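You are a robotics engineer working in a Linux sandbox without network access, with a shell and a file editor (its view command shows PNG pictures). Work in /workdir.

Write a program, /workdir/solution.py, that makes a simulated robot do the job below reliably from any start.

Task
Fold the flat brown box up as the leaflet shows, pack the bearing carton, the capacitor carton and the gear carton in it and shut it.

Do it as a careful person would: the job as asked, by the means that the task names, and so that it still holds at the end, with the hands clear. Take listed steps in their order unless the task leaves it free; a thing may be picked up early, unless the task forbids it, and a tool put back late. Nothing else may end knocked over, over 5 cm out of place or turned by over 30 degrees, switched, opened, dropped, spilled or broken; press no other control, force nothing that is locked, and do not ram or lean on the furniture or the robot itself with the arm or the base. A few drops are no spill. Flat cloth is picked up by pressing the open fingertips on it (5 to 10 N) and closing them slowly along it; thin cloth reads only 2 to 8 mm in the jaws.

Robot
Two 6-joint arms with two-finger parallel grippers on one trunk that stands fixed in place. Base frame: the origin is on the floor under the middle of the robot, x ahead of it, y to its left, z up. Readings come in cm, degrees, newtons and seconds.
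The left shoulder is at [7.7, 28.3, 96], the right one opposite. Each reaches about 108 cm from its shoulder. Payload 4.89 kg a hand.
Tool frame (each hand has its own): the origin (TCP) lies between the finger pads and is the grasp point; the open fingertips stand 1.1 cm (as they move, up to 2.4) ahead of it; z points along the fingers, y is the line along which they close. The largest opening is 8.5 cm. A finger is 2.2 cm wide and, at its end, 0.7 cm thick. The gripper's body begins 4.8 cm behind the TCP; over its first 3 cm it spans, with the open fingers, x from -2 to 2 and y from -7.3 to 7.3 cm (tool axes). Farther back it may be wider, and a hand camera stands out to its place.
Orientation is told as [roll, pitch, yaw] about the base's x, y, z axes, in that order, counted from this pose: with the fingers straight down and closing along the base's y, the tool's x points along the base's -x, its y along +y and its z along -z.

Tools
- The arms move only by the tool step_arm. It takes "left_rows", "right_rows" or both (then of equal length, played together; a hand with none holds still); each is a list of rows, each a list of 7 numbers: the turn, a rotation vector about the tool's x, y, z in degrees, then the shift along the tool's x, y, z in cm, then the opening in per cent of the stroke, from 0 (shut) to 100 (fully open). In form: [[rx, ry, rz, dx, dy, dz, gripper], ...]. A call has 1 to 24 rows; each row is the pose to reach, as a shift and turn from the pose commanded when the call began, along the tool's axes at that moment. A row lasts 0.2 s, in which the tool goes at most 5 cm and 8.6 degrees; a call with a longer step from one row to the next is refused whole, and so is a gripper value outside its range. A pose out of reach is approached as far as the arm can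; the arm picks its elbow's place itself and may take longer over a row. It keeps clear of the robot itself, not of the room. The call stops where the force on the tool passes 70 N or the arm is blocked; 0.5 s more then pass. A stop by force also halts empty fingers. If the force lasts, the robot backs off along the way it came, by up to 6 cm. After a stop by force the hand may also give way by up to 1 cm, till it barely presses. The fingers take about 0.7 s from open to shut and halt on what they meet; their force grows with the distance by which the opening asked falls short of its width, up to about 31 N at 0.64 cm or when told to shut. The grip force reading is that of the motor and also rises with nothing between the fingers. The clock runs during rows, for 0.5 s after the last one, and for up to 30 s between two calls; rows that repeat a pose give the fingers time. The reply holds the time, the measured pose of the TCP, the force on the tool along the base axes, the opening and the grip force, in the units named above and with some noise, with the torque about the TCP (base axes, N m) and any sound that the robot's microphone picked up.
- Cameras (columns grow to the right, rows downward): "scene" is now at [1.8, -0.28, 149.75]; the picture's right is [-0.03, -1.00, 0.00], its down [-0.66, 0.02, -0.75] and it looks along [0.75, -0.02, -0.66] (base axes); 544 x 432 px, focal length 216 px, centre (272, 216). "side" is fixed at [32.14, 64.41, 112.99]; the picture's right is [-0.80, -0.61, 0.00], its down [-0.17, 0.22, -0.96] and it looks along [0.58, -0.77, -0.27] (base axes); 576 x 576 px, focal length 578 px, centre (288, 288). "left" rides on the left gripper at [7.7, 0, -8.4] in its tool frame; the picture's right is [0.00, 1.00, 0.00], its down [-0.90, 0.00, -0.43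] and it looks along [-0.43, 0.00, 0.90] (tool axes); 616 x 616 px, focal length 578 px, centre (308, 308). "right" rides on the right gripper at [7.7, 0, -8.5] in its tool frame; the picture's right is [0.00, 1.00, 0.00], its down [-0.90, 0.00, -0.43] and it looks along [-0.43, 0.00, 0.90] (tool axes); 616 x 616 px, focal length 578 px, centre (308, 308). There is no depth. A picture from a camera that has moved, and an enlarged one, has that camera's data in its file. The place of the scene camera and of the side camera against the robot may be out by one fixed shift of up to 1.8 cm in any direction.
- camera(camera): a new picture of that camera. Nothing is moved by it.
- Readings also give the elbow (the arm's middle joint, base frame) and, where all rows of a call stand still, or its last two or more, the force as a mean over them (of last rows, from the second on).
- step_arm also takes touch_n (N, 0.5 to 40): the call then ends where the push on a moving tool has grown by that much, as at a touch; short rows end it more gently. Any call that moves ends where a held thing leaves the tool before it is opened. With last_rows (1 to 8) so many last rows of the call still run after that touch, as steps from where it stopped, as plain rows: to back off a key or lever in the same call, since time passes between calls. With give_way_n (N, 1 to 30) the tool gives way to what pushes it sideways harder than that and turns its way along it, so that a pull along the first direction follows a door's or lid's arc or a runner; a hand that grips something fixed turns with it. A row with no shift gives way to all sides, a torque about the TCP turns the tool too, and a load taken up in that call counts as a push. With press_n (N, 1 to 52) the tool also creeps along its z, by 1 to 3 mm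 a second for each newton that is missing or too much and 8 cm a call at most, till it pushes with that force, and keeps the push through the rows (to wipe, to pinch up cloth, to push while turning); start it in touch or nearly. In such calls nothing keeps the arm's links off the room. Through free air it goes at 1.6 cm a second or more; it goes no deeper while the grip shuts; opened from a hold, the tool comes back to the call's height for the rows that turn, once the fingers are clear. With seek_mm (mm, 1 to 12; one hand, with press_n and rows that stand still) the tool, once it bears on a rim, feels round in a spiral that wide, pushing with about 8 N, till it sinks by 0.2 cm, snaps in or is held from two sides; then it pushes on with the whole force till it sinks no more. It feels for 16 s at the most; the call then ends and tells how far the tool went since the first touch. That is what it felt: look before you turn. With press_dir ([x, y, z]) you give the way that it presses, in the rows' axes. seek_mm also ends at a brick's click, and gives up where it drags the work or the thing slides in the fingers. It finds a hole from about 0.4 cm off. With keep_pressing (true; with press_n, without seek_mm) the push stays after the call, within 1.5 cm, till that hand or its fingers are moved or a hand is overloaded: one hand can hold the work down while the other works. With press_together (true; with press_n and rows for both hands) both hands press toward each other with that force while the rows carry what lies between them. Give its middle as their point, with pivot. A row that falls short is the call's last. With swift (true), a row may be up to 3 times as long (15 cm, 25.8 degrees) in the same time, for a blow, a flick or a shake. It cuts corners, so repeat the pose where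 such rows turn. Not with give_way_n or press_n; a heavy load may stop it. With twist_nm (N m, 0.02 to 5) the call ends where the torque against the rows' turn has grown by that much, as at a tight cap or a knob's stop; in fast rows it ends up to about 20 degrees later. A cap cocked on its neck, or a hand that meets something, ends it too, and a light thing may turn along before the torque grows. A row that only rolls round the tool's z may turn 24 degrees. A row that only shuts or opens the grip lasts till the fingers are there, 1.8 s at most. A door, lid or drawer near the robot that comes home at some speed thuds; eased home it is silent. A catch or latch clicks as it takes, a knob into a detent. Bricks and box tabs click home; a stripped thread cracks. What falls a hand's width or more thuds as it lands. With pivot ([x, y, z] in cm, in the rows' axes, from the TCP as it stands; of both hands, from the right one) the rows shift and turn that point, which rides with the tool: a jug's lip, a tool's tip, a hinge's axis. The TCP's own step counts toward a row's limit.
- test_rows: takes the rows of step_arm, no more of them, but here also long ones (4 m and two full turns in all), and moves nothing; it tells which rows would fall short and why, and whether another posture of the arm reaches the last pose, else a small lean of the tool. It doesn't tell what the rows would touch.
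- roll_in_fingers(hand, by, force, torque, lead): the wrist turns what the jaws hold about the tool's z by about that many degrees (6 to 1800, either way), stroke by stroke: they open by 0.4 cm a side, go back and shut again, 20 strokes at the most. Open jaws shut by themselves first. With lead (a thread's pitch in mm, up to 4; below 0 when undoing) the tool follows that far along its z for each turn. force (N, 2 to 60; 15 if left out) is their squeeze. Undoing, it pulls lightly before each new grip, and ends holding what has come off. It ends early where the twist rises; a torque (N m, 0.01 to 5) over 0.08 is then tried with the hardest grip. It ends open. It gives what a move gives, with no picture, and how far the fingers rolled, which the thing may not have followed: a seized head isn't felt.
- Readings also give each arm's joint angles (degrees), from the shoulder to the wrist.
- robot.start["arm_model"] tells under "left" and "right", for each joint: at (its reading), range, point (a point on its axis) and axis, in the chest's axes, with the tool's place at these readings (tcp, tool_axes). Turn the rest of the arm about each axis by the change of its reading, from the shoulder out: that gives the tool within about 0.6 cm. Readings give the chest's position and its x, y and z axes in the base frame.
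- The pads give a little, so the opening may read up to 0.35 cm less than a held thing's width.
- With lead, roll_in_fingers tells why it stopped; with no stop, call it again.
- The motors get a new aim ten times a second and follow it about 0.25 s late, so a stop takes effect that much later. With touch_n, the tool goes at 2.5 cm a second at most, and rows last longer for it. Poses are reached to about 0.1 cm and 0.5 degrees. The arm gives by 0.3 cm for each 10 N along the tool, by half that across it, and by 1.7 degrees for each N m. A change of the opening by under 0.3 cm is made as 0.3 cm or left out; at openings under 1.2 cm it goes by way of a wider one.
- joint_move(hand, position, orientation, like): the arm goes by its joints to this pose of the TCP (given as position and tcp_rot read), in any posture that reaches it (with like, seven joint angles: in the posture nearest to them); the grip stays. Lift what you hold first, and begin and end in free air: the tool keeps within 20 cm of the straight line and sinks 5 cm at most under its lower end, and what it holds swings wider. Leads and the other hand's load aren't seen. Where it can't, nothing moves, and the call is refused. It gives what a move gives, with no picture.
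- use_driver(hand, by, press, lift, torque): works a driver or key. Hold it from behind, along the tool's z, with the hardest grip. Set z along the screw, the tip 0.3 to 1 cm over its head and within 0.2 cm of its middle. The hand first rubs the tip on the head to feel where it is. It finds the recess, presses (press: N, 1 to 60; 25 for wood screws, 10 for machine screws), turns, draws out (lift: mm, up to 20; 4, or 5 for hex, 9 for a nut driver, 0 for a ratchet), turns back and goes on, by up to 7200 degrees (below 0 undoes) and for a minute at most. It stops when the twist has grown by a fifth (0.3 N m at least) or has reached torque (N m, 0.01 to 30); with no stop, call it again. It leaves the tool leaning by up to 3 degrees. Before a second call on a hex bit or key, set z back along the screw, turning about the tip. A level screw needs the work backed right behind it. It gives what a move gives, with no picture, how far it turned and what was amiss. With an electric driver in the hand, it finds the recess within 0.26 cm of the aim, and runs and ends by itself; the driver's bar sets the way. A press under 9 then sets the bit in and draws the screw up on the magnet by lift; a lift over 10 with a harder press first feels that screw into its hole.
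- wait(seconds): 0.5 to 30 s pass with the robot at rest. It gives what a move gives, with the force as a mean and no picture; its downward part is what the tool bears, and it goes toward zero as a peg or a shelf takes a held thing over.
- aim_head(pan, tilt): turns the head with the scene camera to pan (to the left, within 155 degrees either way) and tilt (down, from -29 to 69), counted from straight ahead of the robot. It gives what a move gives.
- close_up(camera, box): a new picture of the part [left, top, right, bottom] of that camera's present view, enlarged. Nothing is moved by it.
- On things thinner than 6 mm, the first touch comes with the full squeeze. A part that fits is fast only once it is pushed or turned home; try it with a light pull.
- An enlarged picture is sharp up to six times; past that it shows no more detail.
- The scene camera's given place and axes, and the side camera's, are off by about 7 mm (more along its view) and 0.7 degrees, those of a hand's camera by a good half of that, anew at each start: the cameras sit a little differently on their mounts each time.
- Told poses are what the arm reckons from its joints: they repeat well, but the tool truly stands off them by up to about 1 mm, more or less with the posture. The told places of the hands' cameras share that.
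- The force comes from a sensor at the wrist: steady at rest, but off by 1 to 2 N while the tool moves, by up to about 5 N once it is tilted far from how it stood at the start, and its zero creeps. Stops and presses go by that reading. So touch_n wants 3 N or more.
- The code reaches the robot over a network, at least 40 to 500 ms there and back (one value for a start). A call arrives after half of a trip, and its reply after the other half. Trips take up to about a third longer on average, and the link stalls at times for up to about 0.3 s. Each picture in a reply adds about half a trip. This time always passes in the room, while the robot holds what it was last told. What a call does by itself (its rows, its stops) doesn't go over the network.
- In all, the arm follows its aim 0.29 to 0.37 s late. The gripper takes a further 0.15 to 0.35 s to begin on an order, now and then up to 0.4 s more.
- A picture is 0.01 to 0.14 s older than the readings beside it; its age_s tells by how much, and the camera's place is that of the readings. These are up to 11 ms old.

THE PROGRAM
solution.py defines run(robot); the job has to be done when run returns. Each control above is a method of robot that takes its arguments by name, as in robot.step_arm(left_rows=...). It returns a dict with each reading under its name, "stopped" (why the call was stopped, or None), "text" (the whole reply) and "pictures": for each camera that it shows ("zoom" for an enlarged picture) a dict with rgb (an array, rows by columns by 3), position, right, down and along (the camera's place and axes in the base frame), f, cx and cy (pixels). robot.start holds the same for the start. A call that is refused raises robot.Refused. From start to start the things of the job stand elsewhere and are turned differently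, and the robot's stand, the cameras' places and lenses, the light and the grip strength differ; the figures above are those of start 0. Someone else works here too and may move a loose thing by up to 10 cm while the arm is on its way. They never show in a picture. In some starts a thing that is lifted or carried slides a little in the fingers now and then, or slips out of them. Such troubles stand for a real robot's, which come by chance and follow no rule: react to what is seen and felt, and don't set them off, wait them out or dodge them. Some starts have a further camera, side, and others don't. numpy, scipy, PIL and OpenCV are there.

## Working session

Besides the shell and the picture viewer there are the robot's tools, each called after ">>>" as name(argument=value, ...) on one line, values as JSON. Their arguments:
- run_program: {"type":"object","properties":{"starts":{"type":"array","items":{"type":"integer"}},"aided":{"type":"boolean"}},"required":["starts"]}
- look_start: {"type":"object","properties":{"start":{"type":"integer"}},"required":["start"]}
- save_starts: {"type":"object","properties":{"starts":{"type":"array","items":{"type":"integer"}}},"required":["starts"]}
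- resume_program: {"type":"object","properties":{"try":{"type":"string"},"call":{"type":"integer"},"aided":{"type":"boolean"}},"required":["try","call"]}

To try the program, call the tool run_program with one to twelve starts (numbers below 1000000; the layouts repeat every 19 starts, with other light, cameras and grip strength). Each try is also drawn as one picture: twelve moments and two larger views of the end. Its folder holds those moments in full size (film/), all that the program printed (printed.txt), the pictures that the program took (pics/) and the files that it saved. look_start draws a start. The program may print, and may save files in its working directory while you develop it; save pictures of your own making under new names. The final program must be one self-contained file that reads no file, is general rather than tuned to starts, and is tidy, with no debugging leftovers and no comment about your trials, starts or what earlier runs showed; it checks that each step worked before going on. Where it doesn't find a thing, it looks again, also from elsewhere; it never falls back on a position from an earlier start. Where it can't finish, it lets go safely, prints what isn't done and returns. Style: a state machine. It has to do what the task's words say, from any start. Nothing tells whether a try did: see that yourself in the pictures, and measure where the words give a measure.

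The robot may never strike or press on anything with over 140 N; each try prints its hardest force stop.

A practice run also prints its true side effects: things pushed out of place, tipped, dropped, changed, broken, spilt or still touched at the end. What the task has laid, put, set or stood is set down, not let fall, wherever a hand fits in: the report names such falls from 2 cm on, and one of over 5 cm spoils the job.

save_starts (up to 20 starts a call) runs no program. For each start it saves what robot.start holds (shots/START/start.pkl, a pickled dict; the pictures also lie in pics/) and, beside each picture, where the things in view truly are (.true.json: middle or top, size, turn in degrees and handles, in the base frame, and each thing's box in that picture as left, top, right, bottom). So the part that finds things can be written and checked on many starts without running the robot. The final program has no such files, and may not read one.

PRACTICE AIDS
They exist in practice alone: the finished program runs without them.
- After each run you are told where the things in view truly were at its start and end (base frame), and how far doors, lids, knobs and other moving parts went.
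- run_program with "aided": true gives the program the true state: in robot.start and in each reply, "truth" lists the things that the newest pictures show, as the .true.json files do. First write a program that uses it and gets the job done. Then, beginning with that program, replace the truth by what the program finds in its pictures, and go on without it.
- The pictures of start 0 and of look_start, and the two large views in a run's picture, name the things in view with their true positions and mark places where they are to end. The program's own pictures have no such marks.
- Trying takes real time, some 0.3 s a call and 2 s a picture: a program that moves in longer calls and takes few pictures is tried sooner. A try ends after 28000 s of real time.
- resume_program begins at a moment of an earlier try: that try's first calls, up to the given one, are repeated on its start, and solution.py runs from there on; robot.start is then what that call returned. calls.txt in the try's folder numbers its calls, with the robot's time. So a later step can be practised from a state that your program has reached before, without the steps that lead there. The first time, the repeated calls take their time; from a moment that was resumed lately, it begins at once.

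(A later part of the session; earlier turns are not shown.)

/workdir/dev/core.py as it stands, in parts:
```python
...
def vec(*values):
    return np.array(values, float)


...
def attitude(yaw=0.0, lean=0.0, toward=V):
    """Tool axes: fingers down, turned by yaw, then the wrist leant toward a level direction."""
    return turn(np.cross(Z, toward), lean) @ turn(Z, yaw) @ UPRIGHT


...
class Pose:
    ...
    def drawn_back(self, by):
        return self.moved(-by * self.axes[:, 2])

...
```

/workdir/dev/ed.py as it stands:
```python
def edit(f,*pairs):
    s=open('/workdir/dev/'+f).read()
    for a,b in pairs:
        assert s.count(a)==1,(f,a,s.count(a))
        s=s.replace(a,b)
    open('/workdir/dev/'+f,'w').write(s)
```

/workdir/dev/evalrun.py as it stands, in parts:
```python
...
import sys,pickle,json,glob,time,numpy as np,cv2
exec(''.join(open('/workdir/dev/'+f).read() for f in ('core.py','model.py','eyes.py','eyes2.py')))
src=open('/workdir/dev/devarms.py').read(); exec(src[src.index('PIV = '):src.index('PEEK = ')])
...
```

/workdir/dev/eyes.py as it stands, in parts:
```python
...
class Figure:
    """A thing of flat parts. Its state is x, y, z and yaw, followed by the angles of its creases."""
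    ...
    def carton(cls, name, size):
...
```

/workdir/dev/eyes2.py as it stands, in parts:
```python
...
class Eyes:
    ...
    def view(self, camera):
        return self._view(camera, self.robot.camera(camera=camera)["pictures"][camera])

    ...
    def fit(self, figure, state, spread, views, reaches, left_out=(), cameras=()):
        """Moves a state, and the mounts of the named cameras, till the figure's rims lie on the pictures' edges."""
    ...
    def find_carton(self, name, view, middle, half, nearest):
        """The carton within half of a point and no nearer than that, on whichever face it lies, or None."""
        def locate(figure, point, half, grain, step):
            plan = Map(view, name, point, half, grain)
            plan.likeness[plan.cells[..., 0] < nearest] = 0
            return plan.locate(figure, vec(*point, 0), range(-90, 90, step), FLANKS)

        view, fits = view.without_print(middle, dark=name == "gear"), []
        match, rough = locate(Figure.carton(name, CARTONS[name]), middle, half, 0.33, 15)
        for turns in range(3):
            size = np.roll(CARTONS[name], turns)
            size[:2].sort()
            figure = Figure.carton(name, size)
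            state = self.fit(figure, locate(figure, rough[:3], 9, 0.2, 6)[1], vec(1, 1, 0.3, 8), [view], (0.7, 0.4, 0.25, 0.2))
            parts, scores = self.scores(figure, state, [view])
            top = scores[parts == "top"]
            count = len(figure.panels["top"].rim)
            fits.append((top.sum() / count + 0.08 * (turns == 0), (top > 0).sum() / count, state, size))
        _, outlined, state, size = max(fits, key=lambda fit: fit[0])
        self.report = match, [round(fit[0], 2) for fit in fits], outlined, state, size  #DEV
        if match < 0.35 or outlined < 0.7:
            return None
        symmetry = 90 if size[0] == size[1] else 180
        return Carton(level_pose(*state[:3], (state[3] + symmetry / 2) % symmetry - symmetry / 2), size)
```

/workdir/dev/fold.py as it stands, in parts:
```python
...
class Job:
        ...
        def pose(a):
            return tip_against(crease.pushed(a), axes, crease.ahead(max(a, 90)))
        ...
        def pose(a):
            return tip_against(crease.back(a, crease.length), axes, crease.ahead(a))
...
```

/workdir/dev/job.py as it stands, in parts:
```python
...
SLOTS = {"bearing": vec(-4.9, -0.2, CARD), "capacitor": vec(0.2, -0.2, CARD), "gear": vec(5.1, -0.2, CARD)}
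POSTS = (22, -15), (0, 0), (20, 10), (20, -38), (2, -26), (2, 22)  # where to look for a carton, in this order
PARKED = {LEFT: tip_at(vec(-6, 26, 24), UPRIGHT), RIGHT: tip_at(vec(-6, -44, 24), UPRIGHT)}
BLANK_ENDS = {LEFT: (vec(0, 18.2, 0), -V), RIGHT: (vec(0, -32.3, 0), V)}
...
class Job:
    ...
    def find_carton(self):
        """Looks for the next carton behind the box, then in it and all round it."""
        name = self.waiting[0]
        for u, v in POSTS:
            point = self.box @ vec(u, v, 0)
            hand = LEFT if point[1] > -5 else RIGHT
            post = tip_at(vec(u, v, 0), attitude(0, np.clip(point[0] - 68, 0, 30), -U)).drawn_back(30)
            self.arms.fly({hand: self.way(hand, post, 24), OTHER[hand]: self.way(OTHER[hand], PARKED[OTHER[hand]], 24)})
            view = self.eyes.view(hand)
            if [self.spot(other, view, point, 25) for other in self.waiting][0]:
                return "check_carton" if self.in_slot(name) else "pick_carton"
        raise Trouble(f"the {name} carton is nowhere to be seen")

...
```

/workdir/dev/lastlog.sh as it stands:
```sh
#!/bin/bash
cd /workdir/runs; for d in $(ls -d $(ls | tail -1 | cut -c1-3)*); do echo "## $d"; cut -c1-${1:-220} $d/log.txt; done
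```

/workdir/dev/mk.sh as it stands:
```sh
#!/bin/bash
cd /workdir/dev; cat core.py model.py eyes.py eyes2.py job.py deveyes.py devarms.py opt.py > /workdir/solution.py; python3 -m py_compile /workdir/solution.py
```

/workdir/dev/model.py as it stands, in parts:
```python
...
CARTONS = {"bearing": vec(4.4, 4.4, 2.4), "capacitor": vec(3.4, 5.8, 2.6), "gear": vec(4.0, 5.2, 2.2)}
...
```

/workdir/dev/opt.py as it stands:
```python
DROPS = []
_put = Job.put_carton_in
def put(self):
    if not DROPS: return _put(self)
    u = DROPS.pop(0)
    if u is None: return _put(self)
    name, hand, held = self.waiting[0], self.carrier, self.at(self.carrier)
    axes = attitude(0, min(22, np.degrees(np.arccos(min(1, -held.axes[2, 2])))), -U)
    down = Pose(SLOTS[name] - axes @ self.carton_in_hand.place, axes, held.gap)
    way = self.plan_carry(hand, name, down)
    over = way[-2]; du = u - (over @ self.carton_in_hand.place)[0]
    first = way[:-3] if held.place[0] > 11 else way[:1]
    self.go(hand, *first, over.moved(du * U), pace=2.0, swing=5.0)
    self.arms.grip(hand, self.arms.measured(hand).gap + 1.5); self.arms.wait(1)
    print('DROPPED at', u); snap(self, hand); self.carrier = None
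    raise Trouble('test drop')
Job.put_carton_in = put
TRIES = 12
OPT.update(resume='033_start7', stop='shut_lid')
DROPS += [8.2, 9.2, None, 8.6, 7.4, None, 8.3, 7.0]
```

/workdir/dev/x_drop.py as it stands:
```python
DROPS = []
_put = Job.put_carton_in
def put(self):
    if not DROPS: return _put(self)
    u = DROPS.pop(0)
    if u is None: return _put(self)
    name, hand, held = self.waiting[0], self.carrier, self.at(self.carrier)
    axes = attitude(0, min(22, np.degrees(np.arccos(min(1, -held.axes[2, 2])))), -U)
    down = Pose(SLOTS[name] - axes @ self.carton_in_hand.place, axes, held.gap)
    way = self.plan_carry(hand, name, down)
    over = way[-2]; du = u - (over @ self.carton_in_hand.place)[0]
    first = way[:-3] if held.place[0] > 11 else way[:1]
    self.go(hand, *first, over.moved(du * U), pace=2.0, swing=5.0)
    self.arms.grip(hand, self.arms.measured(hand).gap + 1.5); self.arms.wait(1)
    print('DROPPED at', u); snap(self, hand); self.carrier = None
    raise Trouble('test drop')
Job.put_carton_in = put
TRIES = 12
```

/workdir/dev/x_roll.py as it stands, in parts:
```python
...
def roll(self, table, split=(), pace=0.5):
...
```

```bash
cd /workdir/dev; cat eyes.py
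```

```text
# ---------------------------------------------------------------- pictures

FLANKS = 0, 90, 180, 270  # a carton's upright faces, by their turn
BENCH_SHADE = 4.7  # the gear carton has the bench's hue, so pictures of cartons are scaled to show the bench this bright


def band(values, low, high, soft):
    """1 between low and high, fading to 0 over soft beyond them."""
    return np.clip(np.minimum(values - low, high - values) / soft + 1, 0, 1)


def likeness(colour, stuff):
    """How well colours (logarithms of red, green and blue) suit the card, the bench or a carton, from 0 to 1."""
    red, green, blue = np.moveaxis(colour, -1, 0)
    if stuff == "card":
        return band(green - red, -0.30, -0.13, 0.07) * band(blue - red, -0.72, -0.37, 0.15) * band(red, 3.6, 9, 0.3)
    if stuff == "bearing":
        return band(blue - red, 0.3, 9, 0.2) * band(blue - green, 0.15, 9, 0.1)
    if stuff == "capacitor":
        return band(green - red, 0.15, 9, 0.12) * band(green - blue, 0.14, 9, 0.1)
    wood = band(green - red, -0.8, -0.33, 0.1) * band(blue - red, -9, -0.95, 0.2)
    return wood if stuff == "bench" else wood * band(red, BENCH_SHADE + 0.38, 9, 0.2)


class View:
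    """A picture, the place where its camera is told to be, and the arms' outline at that time."""

    def __init__(self, camera, picture, balls, tint):
        self.camera = camera
        self.told = Pose(picture["position"], np.column_stack([picture[key] for key in ("right", "down", "along")]))
        self.pose = self.told
        self.focal, self.centre = picture["f"], vec(picture["cx"], picture["cy"]) - 0.5
        self.colour = np.log(cv2.GaussianBlur(np.float32(picture["rgb"]), (0, 0), 0.7) + 6) - np.float32(tint)
        self.balls = balls[np.linalg.norm(balls[:, :3] - self.told.place, axis=1) > balls[:, 3] + 0.5]

    def mounted(self, error):
        """Corrects the camera's pose by a shift and a rotation vector in its own axes."""
        self.pose = self.told @ Pose(error[:3], Rotation.from_rotvec(error[3:], degrees=True).as_matrix())
        return self

    def without_print(self, point, dark):
        """A copy with the dark or the light lettering near a point wiped out, and with the bench at its usual shade."""
        plain = copy(self)
        size = 2 * int(0.3 * self.focal / np.linalg.norm(point - self.pose.place)) + 1
        plain.colour = cv2.morphologyEx(self.colour, cv2.MORPH_CLOSE if dark else cv2.MORPH_OPEN, np.ones((size, size)))
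        bench = likeness(plain.colour, "bench") > 0.5
        if bench.mean() > 0.05:
            plain.colour += BENCH_SHADE - np.median(plain.colour[bench, 0])
        return plain

    def pixels(self, points):
        local = (points - self.pose.place) @ self.pose.axes
        return self.centre + self.focal * local[..., :2] / np.maximum(local[..., 2:], 0.1)

    def colour_at(self, pixels):
        grid = np.float32(pixels).reshape(len(pixels), -1, 2)
        return cv2.remap(self.colour, grid, None, cv2.INTER_LINEAR, borderMode=cv2.BORDER_REPLICATE).reshape(*pixels.shape[:-1], 3)

    def shows(self, points):
        """Which points lie in the picture and not behind an arm."""
        pixels, rays, balls = self.pixels(points), points - self.pose.place, self.balls[:, :3] - self.pose.place
        inside = ((pixels > 3) & (pixels < np.array(self.colour.shape[1::-1]) - 4)).all(axis=-1)
        length = np.linalg.norm(rays, axis=-1, keepdims=True)
        along = rays / length @ balls.T
        behind = ((balls ** 2).sum(axis=1) - along ** 2 < self.balls[:, 3] ** 2) & (along > 0) & (along < length)
        return inside & ~behind.any(axis=-1)


class Map:
    """What a view shows of a level plane round a point: for each cell, its likeness to a stuff."""

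    def __init__(self, view, stuff, middle, half, grain):
        self.eye, self.grain = view.pose.place, grain
        x, y = (np.arange(middle[k] - half, middle[k] + half, grain) for k in (0, 1))
        self.cells = np.stack([*np.meshgrid(x, y, indexing="ij"), np.full((len(x), len(y)), middle[2])], axis=-1)
        self.seen = np.array([view.shows(row) for row in self.cells])
        self.colour = view.colour_at(view.pixels(self.cells))
        self.likeness = np.float32(likeness(self.colour, stuff) * self.seen)

    def silhouette(self, figure, state, left_out=()):
        """The cells that a figure covers, as the camera sees it."""
        cover, first = np.zeros(self.seen.shape, np.uint8), self.cells[0, 0]
        for name, pose in figure.poses(state).items():
            if name not in left_out:
                rays = pose @ figure.panels[name].corners - self.eye
                corners = self.eye + rays * (first[2] - self.eye[2]) / np.minimum(rays[:, 2:], -1)
                cv2.fillConvexPoly(cover, np.int32(16 * (corners - first)[:, 1::-1] / self.grain), 1, shift=4)
        return cover

    def score(self, figure, state, left_out=()):
        """Cells of other colours under the figure count against it. Those of its own count only for a whole figure."""
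        worth = self.likeness * (1 if left_out else 2) - self.seen
        return (worth * self.silhouette(figure, state, left_out)).sum() * self.grain ** 2

    def locate(self, figure, state, yaws, shaded=()):
        """Slides the silhouette over the map at each turn, not minding shaded parts. Tells the best fit and its state."""
        worth, best = np.float32(np.where(self.seen, 2 * self.likeness - 1, -0.1)), (-np.inf, state)
        for yaw in yaws:
            trial = vec(*state[:3], yaw, *state[4:])
            cover = self.silhouette(figure, trial)
            pattern = 1.0 * cover + self.silhouette(figure, trial, shaded) - cv2.dilate(cover, np.ones((7, 7), np.uint8))
            left, top, width, height = cv2.boundingRect(np.uint8(pattern != 0))
            pattern = np.float32(pattern[top:top + height, left:left + width])
            match = cv2.matchTemplate(worth, pattern, cv2.TM_CCORR) / np.abs(pattern).sum()
            if match.max() > best[0]:
                trial[:2] += self.grain * (np.unravel_index(match.argmax(), match.shape) - vec(top, left))
                best = match.max(), trial
        return best


class Figure:
    """A thing of flat parts. Its state is x, y, z and yaw, followed by the angles of its creases."""

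    def __init__(self, stuff, panels, thickness, poses):
        self.stuff, self.panels, self.thickness, self.poses = stuff, panels, thickness, poses

    @classmethod
    def box(cls):
        return cls("card", PANELS, CARD, lambda state: panel_poses(level_pose(*state[:4]), dict(zip(RANGES, state[4:]))))

    @classmethod
    def carton(cls, name, size):
        faces = {"top": (ORIGIN.moved(size[2] * Z), size[0], size[1])}
        for yaw in FLANKS:
            width, depth = size[:2] if yaw % 180 == 0 else size[1::-1]
            faces[yaw] = level_pose(0, 0, 0, yaw) @ Pose([0, -depth / 2, size[2] / 2], turn(U, 90)), width, size[2]
        panels = {key: Panel(None, across(-b / 2, b / 2, a / 2, a / 2)) for key, (_, a, b) in faces.items()}
        return cls(name, panels, 0.0, lambda state: {key: level_pose(*state) @ face[0] for key, face in faces.items()})


class Edges:
    """The rim points of a figure that a view should show, and the edges that the picture has near them."""

    def __init__(self, view, figure, state, reach, left_out=()):
        self.view = view
        poses = {name: pose for name, pose in figure.poses(state).items() if name not in left_out}
        self.parts, self.local, points, runs, outward, through = self._rims(figure, poses)
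        seen = view.shows(points) & ~self._hidden(figure, poses, points)
        at = view.pixels(points)
        self.scale = view.focal / ((points - view.pose.place) @ view.pose.axes[:, 2])
        run, out, through = ((view.pixels(points + 0.01 * way) - at) / (0.01 * self.scale[:, None])
                             for way in (runs, outward, through))
        length = np.linalg.norm(run, axis=1)
        normal = run[:, ::-1] * (1, -1) / length[:, None]
        facing = (normal * out).sum(axis=1)
        normal *= np.where(facing < 0, -1, 1)[:, None]
        seen &= length > 0.3
        self.parts, self.local, self.scale, self.normal = self.parts[seen], self.local[seen], self.scale[seen], normal[seen]
        self.strength, self.found = np.zeros(0), at[seen]
        if seen.any():
            cut = (through * normal).sum(axis=1) * figure.thickness
            self._search(figure.stuff, run[seen], cut[seen], np.abs(facing[seen]), reach)

    def _rims(self, figure, poses):
        """Rim points on the faces turned to the camera. Of creases, only those that stand out as a ridge."""
        sides = {name: np.sign((self.view.pose.place - pose @ figure.panels[name].corners[0]) @ pose.axes[:, 2])
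                 for name, pose in poses.items()}
        rims = []
        for name, pose in poses.items():
            panel, normal, side = figure.panels[name], pose.axes[:, 2], sides[name]
            keep = np.ones(len(panel.rim), bool)
            for other in poses:
                if name == figure.panels[other].parent or other == panel.parent:
                    if side > 0 or (sides[other] < 0 and poses[other].axes[:, 2] @ normal > cos(30)):
                        keep &= ~(panel if other == panel.parent else figure.panels[other]).on_crease(panel.rim)
            local, edge = panel.rim[keep] + side * figure.thickness / 2 * Z, panel.edge[keep]
            rims.append((np.full(len(local), name, object), local, pose @ local, panel.runs[edge] @ pose.axes.T,
                         panel.outward[edge] @ pose.axes.T, np.tile(-side * normal, (len(local), 1))))
        return map(np.concatenate, zip(*rims))

    def _hidden(self, figure, poses, points):
        hidden = np.zeros(len(points), bool)
        for name, pose in poses.items():
            eye, local = (self.view.pose.place - pose.place) @ pose.axes, (points - pose.place) @ pose.axes
            beyond = (local[:, 2] * np.sign(eye[2]) < -0.05) & (self.parts != name)
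            share = local[beyond, 2:] / (local[beyond, 2:] - eye[2])
            hidden[beyond] |= figure.panels[name].holds(local[beyond] + share * (eye - local[beyond]), figure.thickness / 2)
        return hidden

    def _search(self, stuff, run, cut, facing, reach):
        """Seeks the strongest edge across each rim point; a cut face that shows adds a second edge behind it."""
        grain, span, inner = 0.05, 2, 8
        count = int(reach / grain)
        offsets = grain * np.arange(-count - inner, count + inner + 1)
        across_rim = self.found[:, None] + (self.scale[:, None] * self.normal)[:, None] * offsets[:, None]
        along_rim = (self.scale[:, None] * run)[:, None] * np.linspace(-0.3, 0.3, 5)[:, None]
        colour = self.view.colour_at(across_rim[:, :, None] + along_rim[:, None]).mean(axis=2)
        contrast = np.sqrt(((np.roll(colour, span, axis=1) - np.roll(colour, -span, axis=1)) ** 2).mean(axis=2))
        rows, places = np.arange(len(run))[:, None], np.arange(inner, inner + 2 * count + 1)
        behind = np.round(np.maximum(cut, 0) / grain).astype(int)[:, None]
        strength = (np.sqrt(contrast[:, places]) + np.sqrt(contrast[rows, places + behind])) ** 2 / 4
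        within = np.where((facing < 0.12) & (cut > 0), -3, np.clip(facing * 2 / grain, 3, 5)).astype(int)[:, None]
        strength *= 0.1 + 0.9 * likeness(colour[rows, places - within], stuff)
        best = np.argmax(strength * np.exp(-0.7 * (offsets[places] / reach) ** 2), axis=1)
        self.strength = strength[rows[:, 0], best]
        self.found = across_rim[rows[:, 0], places[best]]

    def score(self):
        """Above zero for each rim point that has an edge by it, below for each that has none. An edge counts once."""
        apart = (self.found[:, None] - self.found) / self.scale[:, None, None]
        beside = np.abs((apart * self.normal[:, None]).sum(axis=2)) < 0.2
        sharing = (beside * np.maximum(0, 1 - np.linalg.norm(apart, axis=2) / 0.7)).sum(axis=1)
        return np.clip(0.4 * np.log(self.strength / 0.07 + 0.01), -0.6, 0.6) / sharing

    def misses(self, poses):
        """How far each edge that was found lies from its rim point, in cm."""
        points = np.empty_like(self.local)
        for name in set(self.parts):
            points[self.parts == name] = poses[name] @ self.local[self.parts == name]
        return ((self.view.pixels(points) - self.found) * self.normal).sum(axis=1) / self.scale
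```

```bash
cd /workdir/dev; python3 - <<'E'
from ed import edit
edit('eyes2.py',
("""        \"\"\"The carton within half of a point and no nearer than that, on whichever face it lies, or None.\"\"\"""",
 """        \"\"\"The carton within half of a point and no nearer than that, on any of its faces or up on the box's wall, or None.\"\"\""""),
("""        for turns in range(3):
            size = np.roll(CARTONS[name], turns)
            size[:2].sort()
            figure = Figure.carton(name, size)
            state = self.fit(figure, locate(figure, rough[:3], 9, 0.2, 6)[1], vec(1, 1, 0.3, 8), [view], (0.7, 0.4, 0.25, 0.2))
            parts, scores = self.scores(figure, state, [view])
            top = scores[parts == "top"]
            count = len(figure.panels["top"].rim)
            fits.append((top.sum() / count + 0.08 * (turns == 0), (top > 0).sum() / count, state, size))
""",
"""        sight = view.pose.place - rough[:3]
        for turns, height, bonus in ((0, 0, 0.08), (1, 0, 0), (2, 0, 0), (0, 4.9, 0)):
            size = np.roll(CARTONS[name], turns)
            size[:2].sort()
            figure = Figure.carton(name, size)
            state = locate(figure, rough[:3] + height / sight[2] * sight, 9, 0.2, 6)[1]
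            state = self.fit(figure, state, vec(1, 1, 0.3, 8), [view], (0.7, 0.4, 0.25, 0.2))
            parts, scores = self.scores(figure, state, [view])
            top = scores[parts == "top"]
            count = len(figure.panels["top"].rim)
            fits.append((top.sum() / count + bonus, (top > 0).sum() / count, state, size))
"""))
E
head -30 evalrun.py; ls /workdir/runs | tr '\n' ' '
```

```text
"""offline replay of the looks of a run with the real eyes"""
import sys,pickle,json,glob,time,numpy as np,cv2
exec(''.join(open('/workdir/dev/'+f).read() for f in ('core.py','model.py','eyes.py','eyes2.py')))
src=open('/workdir/dev/devarms.py').read(); exec(src[src.index('PIV = '):src.index('PEEK = ')])
src=open('/workdir/dev/deveyes.py').read(); exec(src[:src.index('class Eyes')])
np.set_printoptions(precision=2, suppress=True, linewidth=200)
class Replay(Eyes):
    def __init__(s,run):
        D=pickle.load(open(f'/workdir/runs/{run}/looks.pkl','rb')); s.log=D['log']
        class R: pass
        r=R(); r.start=dict(s.log[0]['views'][0]['reading'],arm_model=D['model'])
        Eyes.__init__(s,r,Arms(r))
        s.files=[(f,json.load(open(f))) for f in sorted(glob.glob(f'/workdir/runs/{run}/pics/*.json')) if 'true' not in f and '000_' not in f]
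        k=0
        for l in s.log:
            for v in l['views']:
                for j in range(max(0,k-1),len(s.files)):
                    c=s.files[j][1]
                    if np.allclose(c['position'],v['cam']['position'],atol=.011) and abs(c['f']-v['cam']['f'])<.2 and abs(c['cx']-v['cam']['cx'])<.2:
                        v['file']=s.files[j][0][:-4]+'png'; k=j+1; break
                else: print('no file',l['kind'],l['state'])
    def load(s,v):
        s.arms.reading=v['reading']; rgb=cv2.imread(v['file'])[...,::-1]
        w=s._view(v['name'],dict(v['cam'],rgb=rgb)); w.rgb=rgb; w.file=v['file']; return w
    def face(s,p): pass
    def close_up(s,p,h): return s.load(s.cur['views'][0])
    def view(s,cam): return s.load(s.cur['views'][-1])
def draw(view,figure,state,reach=0.2,k=2):
    im=cv2.resize(view.rgb[...,::-1].copy(),None,fx=k,fy=k,interpolation=cv2.INTER_CUBIC)
    e=Edges(view,figure,state,reach); P=figure.poses(state)
002_start0 003_start4 004_start4 005_start4 006_start4 007_start4 008_start4 009_start4 010_start4 011_start4 012_start4 013_start0 014_start0 015_start0 016_start0 017_start0 018_start0 019_start0 020_start0 021_start0 022_start0 023_start0 024_start0 025_start0 026_start0 027_start0 028_start0 029_start17 029_start5 030_start5 031_start0 031_start13 031_start18 031_start4 033_start1 033_start10 033_start11 033_start2 033_start3 033_start5 033_start6 033_start7 033_start8 033_start9 034_start201 034_start202 034_start203 034_start204 034_start205 034_start206 034_start207 034_start208 034_start209 034_start210 035_start210 036_start210 037_start210 038_start210 039_start210 040_start7 041_start7 
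```

```bash
cd /workdir/dev; python3 t5.py 041_start7:28,30,34,36,8,11 ; (for r in 033_start1 033_start2 033_start3 033_start5 033_start6 033_start8 033_start9 033_start10 033_start11 031_start0 031_start4 031_start13 031_start18; do python3 t5.py $r > /tmp/t5_$r.txt 2>&1 & done; wait; cat /tmp/t5_0*.txt | head -40)
```

```text
041_start7 8 bear [ 0.19 -0.19 -0.18] 0.4 [2.4 4.4 4.4] m0.63 q1.00 [-0.07  0.26  0.26 -0.2 ]
041_start7 11 bear [ 0.21 -0.14 -0.16] 0.2 [2.4 4.4 4.4] m0.66 q1.00 [-0.04  0.27  0.27 -0.17]
041_start7 28 capa [ 0.12 -0.17  0.12] 0.1 [3.4 5.8 2.6] m0.65 q1.00 [ 0.1   0.1  -0.04  0.25]
041_start7 30 capa [0.16 0.   0.1 ] 0.0 [3.4 5.8 2.6] m0.59 q1.00 [0.11 0.04 0.02 0.25]
041_start7 34 capa [ 0.09 -0.2   0.12] -0.7 [3.4 5.8 2.6] m0.65 q1.00 [ 0.09  0.14 -0.07  0.25]
041_start7 36 capa [0.2  0.01 0.1 ] -0.1 [3.4 5.8 2.6] m0.60 q0.88 [0.08 0.07 0.06 0.2 ]
031_start0 41 gear [ 0.01  0.09 -0.03] 0.4 [4.  5.2 2.2] m0.86 q1.00 [ 0.36  0.18  0.07 -0.11]
031_start13 41 gear [ 0.1  -0.01  0.03] -0.2 [4.  5.2 2.2] m0.86 q1.00 [ 0.36  0.19  0.03 -0.13]
031_start18 33 bear [ 0.03 -0.05  0.02] 0.0 [4.4 4.4 2.4] m0.95 q1.00 [ 0.36  0.17  0.17 -0.05]
031_start18 58 bear [ 0.04 -0.    0.02] 0.1 [4.4 4.4 2.4] m0.94 q1.00 [ 0.36  0.17  0.17 -0.05]
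033_start1 42 bear [ 0.06 -0.04  0.06] 0.4 [4.4 4.4 2.4] m0.93 q1.00 [ 0.33  0.17  0.17 -0.06]
033_start10 24 gear [-0.18  0.14  0.07] -0.3 [4.  5.2 2.2] m0.72 q0.79 [0.31 0.02 0.08 0.12]
033_start10 32 bear [-0.19  0.08  0.07] 0.7 [4.4 4.4 2.4] m0.91 q1.00 [ 0.34  0.18  0.18 -0.05]
033_start10 37 bear [-0.19  0.12  0.06] 0.6 [4.4 4.4 2.4] m0.89 q1.00 [ 0.34  0.17  0.17 -0.06]
033_start11 22 bear [ 0.02 -0.06  0.03] -0.1 [4.4 4.4 2.4] m0.92 q1.00 [ 0.35 -0.05 -0.05  0.22]
033_start11 27 bear NONE m0.41 q0.50 [0.22 0.16 0.16 0.09]
033_start11 30 bear [ 0.01 -0.05  0.04] -0.9 [4.4 4.4 2.4] m0.81 q0.92 [ 0.32  0.13  0.13 -0.01]
033_start11 31 capa NONE m0.22 q0.00 [ 0.07 -0.09 -0.01 -0.02]
033_start11 32 gear NONE m0.21 q0.00 [ 0.05 -0.11 -0.11 -0.02]
033_start2 27 bear [-0.02  0.    0.1 ] 0.5 [4.4 4.4 2.4] m0.87 q1.00 [ 0.36  0.18  0.18 -0.07]
033_start2 32 bear [-0.02  0.01  0.09] 0.6 [4.4 4.4 2.4] m0.87 q1.00 [ 0.34  0.16  0.16 -0.09]
033_start2 37 bear [-0.02 -0.    0.09] 0.4 [4.4 4.4 2.4] m0.88 q1.00 [ 0.33  0.16  0.16 -0.06]
033_start3 27 bear [ 0.06 -0.04  0.11] -0.8 [4.4 4.4 2.4] m0.90 q1.00 [0.33 0.1  0.1  0.14]
033_start5 22 bear [-0.01 -0.13  0.07] -0.3 [4.4 4.4 2.4] m0.94 q1.00 [0.31 0.16 0.16 0.07]
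033_start5 32 bear [-0.06 -0.04  0.03] 0.3 [4.4 4.4 2.4] m0.81 q1.00 [ 0.34  0.16  0.16 -0.07]
033_start6 22 bear [-0.24 -0.23  0.14] -0.1 [4.4 4.4 2.4] m0.92 q1.00 [0.34 0.16 0.16 0.17]
033_start6 27 bear [-0.06 -0.12  0.05] 0.5 [4.4 4.4 2.4] m0.94 q1.00 [ 0.34  0.16  0.16 -0.05]
033_start6 32 bear [-0.04 -0.06  0.05] 0.3 [4.4 4.4 2.4] m0.93 q1.00 [ 0.34  0.16  0.16 -0.07]
033_start6 33 capa [-0.15 -0.04  0.03] 0.2 [3.4 5.8 2.6] m0.94 q1.00 [ 0.35  0.14  0.17 -0.03]
033_start6 37 bear [-0.06 -0.1   0.06] 0.3 [4.4 4.4 2.4] m0.88 q1.00 [ 0.34  0.16  0.16 -0.04]
033_start6 38 capa [-0.17 -0.08  0.03] -0.0 [3.4 5.8 2.6] m0.94 q1.00 [0.36 0.13 0.19 0.  ]
033_start8 37 bear [-0.06  0.1   0.05] 0.5 [4.4 4.4 2.4] m0.88 q1.00 [ 0.36  0.17  0.17 -0.05]
033_start9 22 bear NONE m0.61 q0.46 [0.12 0.12 0.12 0.08]
033_start9 25 bear NONE m0.19 q0.00 [ 0.05 -0.01 -0.01  0.  ]
033_start9 26 capa NONE m0.21 q0.00 [ 0.05 -0.11 -0.05 -0.02]
033_start9 27 gear NONE m0.19 q0.00 [ 0.04 -0.12 -0.03 -0.03]
033_start9 28 bear [-0.   -0.17  0.12] -0.0 [4.4 4.4 2.4] m0.93 q1.00 [ 0.34 -0.01 -0.01  0.16]
033_start9 30 gear NONE m0.16 q0.04 [ 0.04 -0.21  0.    0.  ]
```

```bash
cd /workdir/dev; cat callat.py | head -20; python3 callat.py 041_start7 find_carton
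```

```text
import sys,re
run,state=sys.argv[1:3]
t=float([l.split()[2] for l in open(f'/workdir/runs/{run}/log.txt') if l.startswith('== '+state)][int(sys.argv[3]) if len(sys.argv)>3 else 0])
print(run,state,t,[l.strip() for l in open(f'/workdir/runs/{run}/calls.txt') if re.match(r'\d+ [\d.]+ s',l) and t-0.3<float(l.split()[1])<t+1.2])
041_start7 find_carton 599.0 ['230 599.0 s step_arm', '231 599.1 s camera']
```

```bash
cd /workdir/dev; python3 callat.py 041_start7 find_carton 4; grep -n '== find_carton' /workdir/runs/041_start7/log.txt | head; (cat x_drop.py; echo "OPT.update(resume='041_start7', stop='shut_lid')"; echo "DROPS += [9.0, 7.4, None, 8.0, 7.0]") > opt.py; ./mk.sh
```

```text
041_start7 find_carton 752.3 ['313 752.3 s step_arm', '314 752.5 s close_up', '315 752.7 s camera']
2:== find_carton 599.0
21:== find_carton 635.1
43:== find_carton 671.9
65:== find_carton 714.3
83:== find_carton 752.3
97:== find_carton 781.4
111:== find_carton 811.4
125:== find_carton 840.2
139:== find_carton 868.2
155:== find_carton 891.9
```

>>> resume_program(try="041_start7", call=315, aided=true)

```text
start 7: the program ran to its end; ended at 1088 s after 212 calls; force stops 0; side effects: sb capacitor was dropped, not set down; capacitor carton was let fall 8 cm into its place; picture: runs/042_start7/film.png
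truly, at the start (base frame, cm): flat brown box middle [69.6, 4.2, 76.1], turned 159.0 degrees; bearing carton middle [90.3, 13.3, 77.2], turned -93.0 degrees; flat brown box inside top [69.6, 4.0, 76.3], turned 159.0 degrees; capacitor carton middle [90.5, 3.5, 77.3], turned -71.0 degrees; gear carton middle [87.4, -6.7, 77.1], turned -90.0 degrees; test block lid middle [87.3, 40.0, 79.0], turned to -0.0 degrees (shut 0.0, open 100.0); flat brown box right lid wing middle [52.8, -11.9, 76.1], turned to 0.0 degrees (shut 90.0, open 0.0); quick-connect test block middle [88.0, 40.0, 78.1], turned -90.0 degrees; flat brown box lid flap middle [59.0, -24.1, 76.1], turned to 0.0 degrees (shut 90.0, open 0.0); flat brown box lid middle [62.4, -15.1, 76.1], turned to 0.0 degrees (shut 90.0, open 0.0); flat brown box inner wall middle [75.3, 19.1, 76.1], turned to 0.0 degrees (shut 90.0, open 0.0); flat brown box right back ear middle [55.6, -1.8, 76.1], turned to 0.0 degrees (shut 90.0, open 0.0); flat brown box right front ear middle [63.1, 18.1, 76.1], turned to -0.0 degrees (shut 90.0, open 0.0); flat brown box back wall middle [65.9, -5.7, 76.1], turned to -0.0 degrees (shut 90.0, open 0.0); flat brown box wall top middle [74.3, 16.6, 76.1], turned to -0.0 degrees (shut 90.0, open 0.0); flat brown box left lid wing middle [71.6, -19.0, 76.1], turned to 0.0 degrees (shut 90.0, open 0.0)
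truly, at the end (base frame, cm): flat brown box middle [65.0, 15.6, 76.1], turned 179.0 degrees; bearing carton middle [60.2, 15.4, 77.5], turned -91.0 degrees; flat brown box inside top [65.0, 15.4, 76.3], turned 179.0 degrees; capacitor carton middle [75.1, 15.1, 77.7], turned -91.0 degrees; gear carton middle [87.4, -6.7, 77.1], turned -90.0 degrees; flat brown box lid flap middle [64.7, -8.3, 90.4], turned to 57.8 degrees (shut 90.0, open 0.0); flat brown box wall top middle [65.1, 23.4, 81.0], turned to 88.0 degrees (shut 90.0, open 0.0); flat brown box front wall middle [65.1, 23.7, 78.6], turned to 89.4 degrees (shut 90.0, open 0.0); flat brown box inner wall middle [65.1, 23.0, 78.6], turned to 91.1 degrees (shut 90.0, open 0.0); flat brown box right lid wing middle [56.5, -1.5, 85.4], turned to 89.9 degrees (shut 90.0, open 0.0); flat brown box lid middle [64.7, -2.5, 83.8], turned to -0.2 degrees (shut 90.0, open 0.0); flat brown box left lid wing middle [72.9, -1.7, 85.4], turned to 90.5 degrees (shut 90.0, open 0.0); flat brown box right side middle [56.3, 15.7, 78.6], turned to 89.2 degrees (shut 90.0, open 0.0); test block lid middle [87.3, 40.0, 79.0], turned to -0.0 degrees (shut 0.0, open 100.0); flat brown box left side middle [73.7, 15.4, 78.6], turned to 89.2 degrees (shut 90.0, open 0.0); quick-connect test block middle [88.0, 40.0, 78.1], turned -90.0 degrees
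truly, parts that move: test block lid turns from 0 (shut) to 100 (open) degrees: -0 at the start, -0 to -0 on the way, -0 at the end; flat brown box right lid wing turns from 90 (shut) to 0 (open) degrees: 0 at the start, 0 to 89.9 on the way, 89.9 at the end; flat brown box lid flap turns from 90 (shut) to 0 (open) degrees: 0 at the start, 0 to 57.8 on the way, 57.8 at the end; flat brown box lid turns from 90 (shut) to 0 (open) degrees: 0 at the start, -0.2 to 0 on the way, -0.2 at the end; flat brown box inner wall turns from 90 (shut) to 0 (open) degrees: 0 at the start, 0 to 91.1 on the way, 91.1 at the end; flat brown box right back ear turns from 90 (shut) to 0 (open) degrees: 0 at the start, 0 to 90.3 on the way, 90.3 at the end; flat brown box right front ear turns from 90 (shut) to 0 (open) degrees: -0 at the start, -0 to 89.6 on the way, 89.6 at the end; flat brown box back wall turns from 90 (shut) to 0 (open) degrees: -0 at the start, -0 to 38 on the way, 37.8 at the end
Trouble with putting the cartons in: test drop.
Trouble with finding the cartons: the capacitor carton is nowhere to be seen.
Trouble with finding the cartons: the capacitor carton is nowhere to be seen.
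Trouble with finding the cartons: the capacitor carton is nowhere to be seen.
Trouble with finding the cartons: the capacitor carton is nowhere to be seen.
Trouble with finding the cartons: the capacitor carton is nowhere to be seen.
Trouble with finding the cartons: the capacitor carton is nowhere to be seen.
Trouble with finding the cartons: the capacitor carton is nowhere to be seen.
Trouble with finding the cartons: the capacitor carton is nowhere to be seen.
Trouble with finding the cartons: the capacitor carton is nowhere to be seen.
Trouble with finding the cartons: the capacitor carton is nowhere to be seen.
Trouble with finding the cartons: the capacitor carton is nowhere to be seen.
Trouble with finding the cartons: the capacitor carton is nowhere to be seen.
Not done: finding the cartons, picking the cartons, putting the cartons in, checking the cartons, shutting the lid, taking the hands away.
```

```bash
cd /workdir/dev; ./lastlog.sh 330 | head -44; ls /workdir/runs/042_start7/pics/*.png | sed -n 1,24p | xargs -n1 basename | tr '\n' ' '
```

```text
## 042_start7
resumed find_carton 752.3 752.7
== find_carton 752.7
     carton#0 capacitor m0.17 q0.17 NONE true[73.7 15.1 80.9] -1 tilt 1
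     carton#1 gear m0.88 q1.00 [87.4  -6.87 76.1 ] -0 [4.  5.2 2.2] true[87.4 -6.7 76. ] 0 tilt 0
     carton#2 capacitor m0.65 q1.00 [73.78 14.94 81.02] -1 [3.4 5.8 2.6] true[73.7 15.1 80.9] -1 tilt 1
     carton#3 gear m0.19 q0.00 NONE true[87.4 -6.7 76. ] 0 tilt 0
== pick_carton 757.6
   plan left 0 -1 0 -0.3 8
   plan left 1 89 0 1.7 88
   plan right 0 -1 0 -0.3 21
   plan right 1 89 0 1.7 100
     carton#4 capacitor m0.92 q1.00 [73.87 15.   81.  ] -1 [3.4 5.8 2.6] true[73.7 15.1 80.9] -1 tilt 1
gripped t=769.4 | l tip[ 8.75 -0.41  5.32] e[ 0.04 -0.05 -0.01] F[ 0.22 -0.33  0.49] g5.81
     >  box[-0.17  0.09 -0.02] yaw -1.0 tilt 0 nS=89 fS=89 nBE=90 fBE=93 WT=88 IW=91 BW=38 FLAP=58 nW=90 fW=90 unseen:nFE,fFE,FW bear[-4.96 -0.2   1.38] -1 t0 capa[ 8.54 -0.36  6.08] -1 t2 gear[ 22.63 -21.81   0.98] 0 t0
== put_carton_in 769.4
   carry [np.float64(3.73)]
DROPPED at 9.0
     >  box[-0.17  0.09 -0.02] yaw -1.0 tilt 0 nS=89 fS=89 nBE=90 fBE=93 FW=89 WT=88 IW=91 BW=38 nW=90 fW=90 unseen:nFE,fFE,FLAP bear[-4.96 -0.2   1.38] -1 t0 capa[ 9.94 -0.23  1.58] -1 t90 gear[ 22.63 -21.81   0.98] 0 t0
Trouble with putting the cartons in: test drop.
== recover 775.0
     look#5 [65.15 15.52 76.12] -1.0 err[ 0.15 -0.08  0.12] -0.28 q0.31 0.34 bw=35 lid=3/-0  5.2s
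== find_carton 783.8
     carton#6 capacitor m0.17 q0.21 NONE true[75.1 15.1 76. ] -1 tilt 90
     carton#7 gear m0.89 q1.00 [87.41 -6.8  76.1 ] -0 [4.  5.2 2.2] true[87.4 -6.7 76. ] 0 tilt 0
     carton#8 capacitor m0.54 q0.55 NONE true[75.1 15.1 76. ] -1 tilt 90
     carton#9 gear m0.21 q0.00 NONE true[87.4 -6.7 76. ] 0 tilt 0
     carton#10 capacitor m0.47 q0.50 NONE true[75.1 15.1 76. ] -1 tilt 90
     carton#11 gear m0.18 q0.00 NONE true[87.4 -6.7 76. ] 0 tilt 0
     carton#12 capacitor m0.15 q0.33 NONE true[75.1 15.1 76. ] -1 tilt 90
     carton#13 gear m0.93 q1.00 [87.44 -6.67 76.11] -0 [4.  5.2 2.2] true[87.4 -6.7 76. ] 0 tilt 0
     carton#14 capacitor m0.24 q0.00 NONE true[75.1 15.1 76. ] -1 tilt 90
     carton#15 gear m0.23 q0.44 NONE true[87.4 -6.7 76. ] 0 tilt 0
     carton#16 capacitor m0.27 q0.17 NONE true[75.1 15.1 76. ] -1 tilt 90
     carton#17 gear m0.20 q0.00 NONE true[87.4 -6.7 76. ] 0 tilt 0
Trouble with finding the cartons: the capacitor carton is nowhere to be seen.
== recover 805.3
     look#18 [65.15 15.52 76.12] -1.0 err[ 0.15 -0.08  0.12] -0.30 q0.31 0.34 bw=35 lid=3/-0  4.8s
== find_carton 809.7
     carton#19 capacitor m0.17 q0.00 NONE true[75.1 15.1 76. ] -1 tilt 90
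     carton#20 gear m0.91 q1.00 [87.42 -6.88 76.1 ] -0 [4.  5.2 2.2] true[87.4 -6.7 76. ] 0 tilt 0
     carton#21 capacitor m0.53 q0.55 NONE true[75.1 15.1 76. ] -1 tilt 90
     carton#22 gear m0.20 q0.00 NONE true[87.4 -6.7 76. ] 0 tilt 0
     carton#23 capacitor m0.47 q0.50 NONE true[75.1 15.1 76. ] -1 tilt 90
363_left.png 364_scene.png 366_left.png 368_left.png 372_left.png 376_left.png 380_left.png 385_zoom.png 386_left.png 388_left.png 391_left.png 393_left.png 395_right.png 397_right.png 399_left.png 402_zoom.png 403_left.png 405_left.png 407_left.png 409_left.png 411_right.png 413_right.png 415_left.png 418_zoom.png 
```

```bash
cd /workdir/dev; python3 - <<'E'
from ed import edit
edit('job.py',
("""POSTS = (22, -15), (0, 0), (20, 10), (20, -38), (2, -26), (2, 22)  # where to look for a carton, in this order
""",
"""# Where to look for a carton, in this order: u, v, the hand's turn and its greatest lean.
POSTS = (22, -15, 0, 30), (0, 0, 0, 30), (20, 10, 0, 30), (12, 2, -90, 0), (20, -38, 0, 30), (2, -26, 0, 30), (2, 22, 0, 30)
"""),
("""        for u, v in POSTS:
""","""        for u, v, yaw, lean in POSTS:
"""),
("""attitude(0, np.clip(point[0] - 68, 0, 30), -U)).drawn_back(30)""","""attitude(yaw, np.clip(point[0] - 68, 0, lean), -U)).drawn_back(30)"""))
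E
python3 callat.py 042_start7 find_carton 1; (cat x_drop.py; echo "OPT.update(resume='042_start7', stop='shut_lid')"; echo "DROPS += [7.4, None, 8.0, 7.0]; TRIES=6") > opt.py; ./mk.sh; cat core.py
```

```text
042_start7 find_carton 783.8 ['336 783.8 s step_arm', '337 784.0 s close_up', '338 784.2 s camera']
"""Folds the flat mailer box, packs three cartons in it and shuts it.

Box frame: the origin is on the bench under the middle of the box's floor, u runs across the
blank (away from the robot), v along it (from the lid to the front wall), z up. Lengths in cm.
"""
from collections import Counter
from contextlib import suppress
from copy import copy
from itertools import product

import numpy as np
import cv2
from scipy.spatial.transform import Rotation

HANDS = LEFT, RIGHT = "left", "right"
STROKE = 8.5
U, V, Z = np.eye(3)


class Trouble(Exception):
    """A step did not work as it should."""


# ---------------------------------------------------------------- geometry

def vec(*values):
    return np.array(values, float)


def unit(a):
    return a / np.linalg.norm(a)


def turn(axis, degrees):
    return Rotation.from_rotvec(np.radians(degrees) * unit(axis)).as_matrix()


def sin(degrees):
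    return np.sin(np.radians(degrees))


def cos(degrees):
    return np.cos(np.radians(degrees))


def steps(first, last, size):
    return np.linspace(first, last, int(np.ceil(abs(last - first) / size)) + 1)


UPRIGHT = np.diag([-1.0, 1.0, -1.0])  # tool axes with the fingers straight down


def attitude(yaw=0.0, lean=0.0, toward=V):
    """Tool axes: fingers down, turned by yaw, then the wrist leant toward a level direction."""
    return turn(np.cross(Z, toward), lean) @ turn(Z, yaw) @ UPRIGHT


def tip_reach(gap):
    """How far the fingertips stand ahead of the TCP at this opening."""
    return float(np.interp(gap, [0, 2.5, 4, 5.1, 6.5, 7.5, 8.5], [2.33, 2.32, 2.18, 1.99, 1.68, 1.38, 1.02]))


class Pose:
    """A place and axes, and for a hand the opening of its fingers."""

    def __init__(self, place, axes, gap=0.0):
        self.place, self.axes, self.gap = np.array(place, float), axes, gap

    def __matmul__(self, other):
        if isinstance(other, Pose):
            return Pose(self @ other.place, self.axes @ other.axes, other.gap)
        return np.asarray(other) @ self.axes.T + self.place

    def inverse(self):
        return Pose(-self.axes.T @ self.place, self.axes.T)

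    def moved(self, shift):
        return Pose(self.place + shift, self.axes, self.gap)

    def drawn_back(self, by):
        return self.moved(-by * self.axes[:, 2])

    def opened(self, gap):
        return Pose(self.place, self.axes, gap)

    def toward(self, goal, count):
        """So many poses in even steps from this one to goal."""
        spin = Rotation.from_matrix(self.axes.T @ goal.axes).as_rotvec()
        return [Pose(self.place + share * (goal.place - self.place),
                     self.axes @ Rotation.from_rotvec(share * spin).as_matrix(), goal.gap)
                for share in np.arange(1, count + 1) / count]

    def angle_to(self, other):
        return np.degrees(Rotation.from_matrix(self.axes.T @ other.axes).magnitude())

    @property
    def yaw(self):
        return np.degrees(np.arctan2(self.axes[1, 0], self.axes[0, 0]))

    @property
    def tip(self):
        return self @ vec(0, 0, tip_reach(self.gap))


ORIGIN = Pose(vec(0, 0, 0), np.eye(3))


def level_pose(x, y, z, yaw):
    return Pose([x, y, z], turn(Z, yaw))


def tip_at(point, axes, gap=0.0, finger=0):
    """The hand's pose that brings the middle of the fingertips, or one pad's end, to a point."""
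    return Pose(point - axes @ vec(0, finger * gap / 2, tip_reach(gap)), axes, gap)


def tip_against(point, axes, push):
    """The pose in which the shut fingers' leading corner, seen along push, is at a point."""
    along = axes.T @ push
    corner = np.clip(along[:2] / 0.15, -1, 1) * vec(1.05, 0.6)
    return tip_at(point - axes[:, :2] @ corner, axes)


# ---------------------------------------------------------------- arms

WRIST = 24.2  # from the TCP back to the middle of the wrist


class Arms:
    """Moves the hands through poses in the base frame and keeps track of what was commanded."""

    def __init__(self, robot):
        self.robot = robot
        self.reading = robot.start
        self.model = robot.start["arm_model"]
        self.chest = Pose(robot.start["chest position"], np.array(robot.start["chest axes"]).T)
        self.aim = {hand: self.measured(hand) for hand in HANDS}

    def measured(self, hand):
        axes = Rotation.from_euler("xyz", self.reading[hand + "_tcp_rot"], degrees=True).as_matrix()
        gap = min(STROKE, self.reading[hand + "_finger_gap"])
        return Pose(self.reading[hand + "_position"], axes @ UPRIGHT, gap)

    def force(self, hand):
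        return np.array(self.reading.get(hand + "_mean force", self.reading[hand + "_wrist_force"]))

    def joint_angles(self, hand):
        return np.array(self.reading[hand + "_joint angles"])

    def chain(self, hand, angles):
        """A point and the direction of each joint's axis, and the tool's pose, at these joint angles."""
        model, pose, joints, axes = self.model[hand], self.chest, [], []
        for at, point, axis, angle in zip(model["at"], np.array(model["point"]), np.array(model["axis"]), angles):
            joints.append(pose @ point)
            axes.append(pose.axes @ axis)
            if axis.any():
                spin = turn(axis, angle - at)
                pose = pose @ Pose(point - spin @ point, spin)
        return np.array(joints), np.array(axes), pose @ Pose(model["tcp"], np.array(model["tool_axes"]).T)

    def posture(self, hand, goal):
        """Joint angles that reach the goal with the elbow still a little bent, or None."""
        low, high = np.array(self.model[hand]["range"]).T
        low[3] += 11
        angles = self.joint_angles(hand)
        for _ in range(30):
            joints, axes, tool = self.chain(hand, angles)
            miss = np.append(goal.place - tool.place, 20 * Rotation.from_matrix(goal.axes @ tool.axes.T).as_rotvec())
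            if np.linalg.norm(miss) < 0.05:
                return angles
            rates = np.hstack([np.cross(axes, tool.place - joints), 20 * axes]).T
            step = np.degrees(np.linalg.lstsq(rates, miss, rcond=None)[0])
            angles = np.clip(angles + step * min(1, 15 / np.abs(step).max()), low, high)
        return None

    def balls(self, hand, angles, gap):
        """The arm's outline as balls, one row of x, y, z and radius for each."""
        joints, _, tool = self.chain(hand, angles)
        balls = [(tool @ vec(0, side * (gap / 2 + out), z), radius) for side in (-1, 1)
                 for out, z, radius in ((0.3, 1.3, 1.3), (0.5, -0.7, 1.4), (1.3, -3, 2.0))]
        balls += [(tool @ vec(0, side * 5, -6.3), 2.3) for side in (-1, 1)]
        balls += [(tool @ vec(0, 0, z), 4.3) for z in (-8, -12, -16, -20, -24, -27)]
        balls += [(tool @ vec(8.2, 0, -9.6), 2.2), (tool @ vec(5.5, 0, -13), 1.5)]
        wrist = tool @ vec(0, 0, -WRIST)
        for start, end, radius in ((wrist, wrist + 1.3 * (joints[5] - wrist), 4.3), (joints[5], joints[4], 4.3),
                                   (joints[4], joints[3], 5.0), (joints[3], joints[1], 7.0)):
            balls += [(point, radius) for point in np.linspace(start, end, int(np.linalg.norm(end - start) / 3) + 2)]
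        return np.array([[*point, radius] for point, radius in balls])

    def _path(self, hand, poses, pace, swing):
        path, last = [], self.aim[hand]
        for pose in poses:
            rows = max(np.linalg.norm(pose.place - last.place) / pace, last.angle_to(pose) / swing, 0.01)
            path += last.toward(pose, int(np.ceil(rows)))
            last = pose
        return path

    def _rows(self, hand, path):
        back = self.aim[hand].inverse()
        rows = []
        for pose in path:
            step = back @ pose
            spin = Rotation.from_matrix(step.axes).as_rotvec(degrees=True)
            rows.append([*spin.tolist(), *step.place.tolist(), float(np.clip(100 * pose.gap / STROKE, 0, 100))])
        return rows

    def _stopped_at(self, hand, path):
        """After a stop the commanded pose lies on the path, as far along as the tool got."""
        here = self.measured(hand)
        best, least = here.opened(self.aim[hand].gap), 0.5
        for start, end in zip([self.aim[hand]] + path, path):
            line = end.place - start.place
            share = np.clip((here.place - start.place) @ line / max(line @ line, 1e-9), 0, 1)
            place = start.place + share * line
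            if np.linalg.norm(place - here.place) < least:
                spin = Rotation.from_matrix(start.axes.T @ end.axes).as_rotvec()
                best = Pose(place, start.axes @ Rotation.from_rotvec(spin * share).as_matrix(), end.gap)
                least = np.linalg.norm(place - here.place)
        return best

    def move(self, plans, pace=3.5, swing=8.0, **options):
        """Plays a list of poses for each hand in plans. Tells why it was stopped, or None."""
        paths = {hand: self._path(hand, poses, pace, swing) for hand, poses in plans.items()}
        count = max(map(len, paths.values()))
        for path in paths.values():
            path += [path[-1]] * (count - len(path))
        size = int(np.ceil(count / np.ceil(count / 24)))
        for first in range(0, count, size):
            parts = {hand: path[first:first + size] for hand, path in paths.items()}
            rows = {hand + "_rows": self._rows(hand, part) for hand, part in parts.items()}
            self.reading = self.robot.step_arm(**rows, **options)
            stopped = self.reading["stopped"]
            self.note(plans, options)  #DEV
            for hand, part in parts.items():
                self.aim[hand] = self._stopped_at(hand, part) if stopped else part[-1]
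            if stopped:
                return stopped
        return None

    def go(self, hand, *poses, **options):
        stopped = self.move({hand: list(poses)}, **options)
        if stopped:
            raise Trouble(f"the {hand} arm was stopped ({stopped})")

    def fly(self, plans, **options):
        """Moves one hand or both to poses in free air, where the readings tell what is commanded."""
        stopped = self.move(plans, **options)
        if stopped:
            raise Trouble(f"the arms were stopped ({stopped})")
        for hand in plans:
            here, aim = self.measured(hand), self.aim[hand]
            self.aim[hand] = Pose(here.place if np.linalg.norm(here.place - aim.place) > 0.2 else aim.place,
                                  here.axes if here.angle_to(aim) > 0.7 else aim.axes, aim.gap)

    def feel(self, hand, shift, force=3.0, pace=0.12):
        """Moves by shift at the most, until the hand meets something. Tells whether it did."""
        return bool(self.move({hand: [self.aim[hand].moved(shift)]}, pace=pace, touch_n=force))

    def press(self, hand, force, *poses):
        """Presses straight down, on the spot or through the poses, and goes on pressing after the call."""
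        aim = self.aim[hand]
        self.go(hand, *(poses or [aim] * 8), pace=0.6, swing=3.0, press_n=force, keep_pressing=True,
                press_dir=(-aim.axes.T @ Z).tolist())

    def grip(self, hand, gap):
        """Sets the opening and tells how wide the fingers then stand."""
        self.move({hand: [self.aim[hand].opened(gap)]})
        return self.measured(hand).gap

    def wait(self, seconds):
        self.reading = self.robot.wait(seconds=seconds)
```

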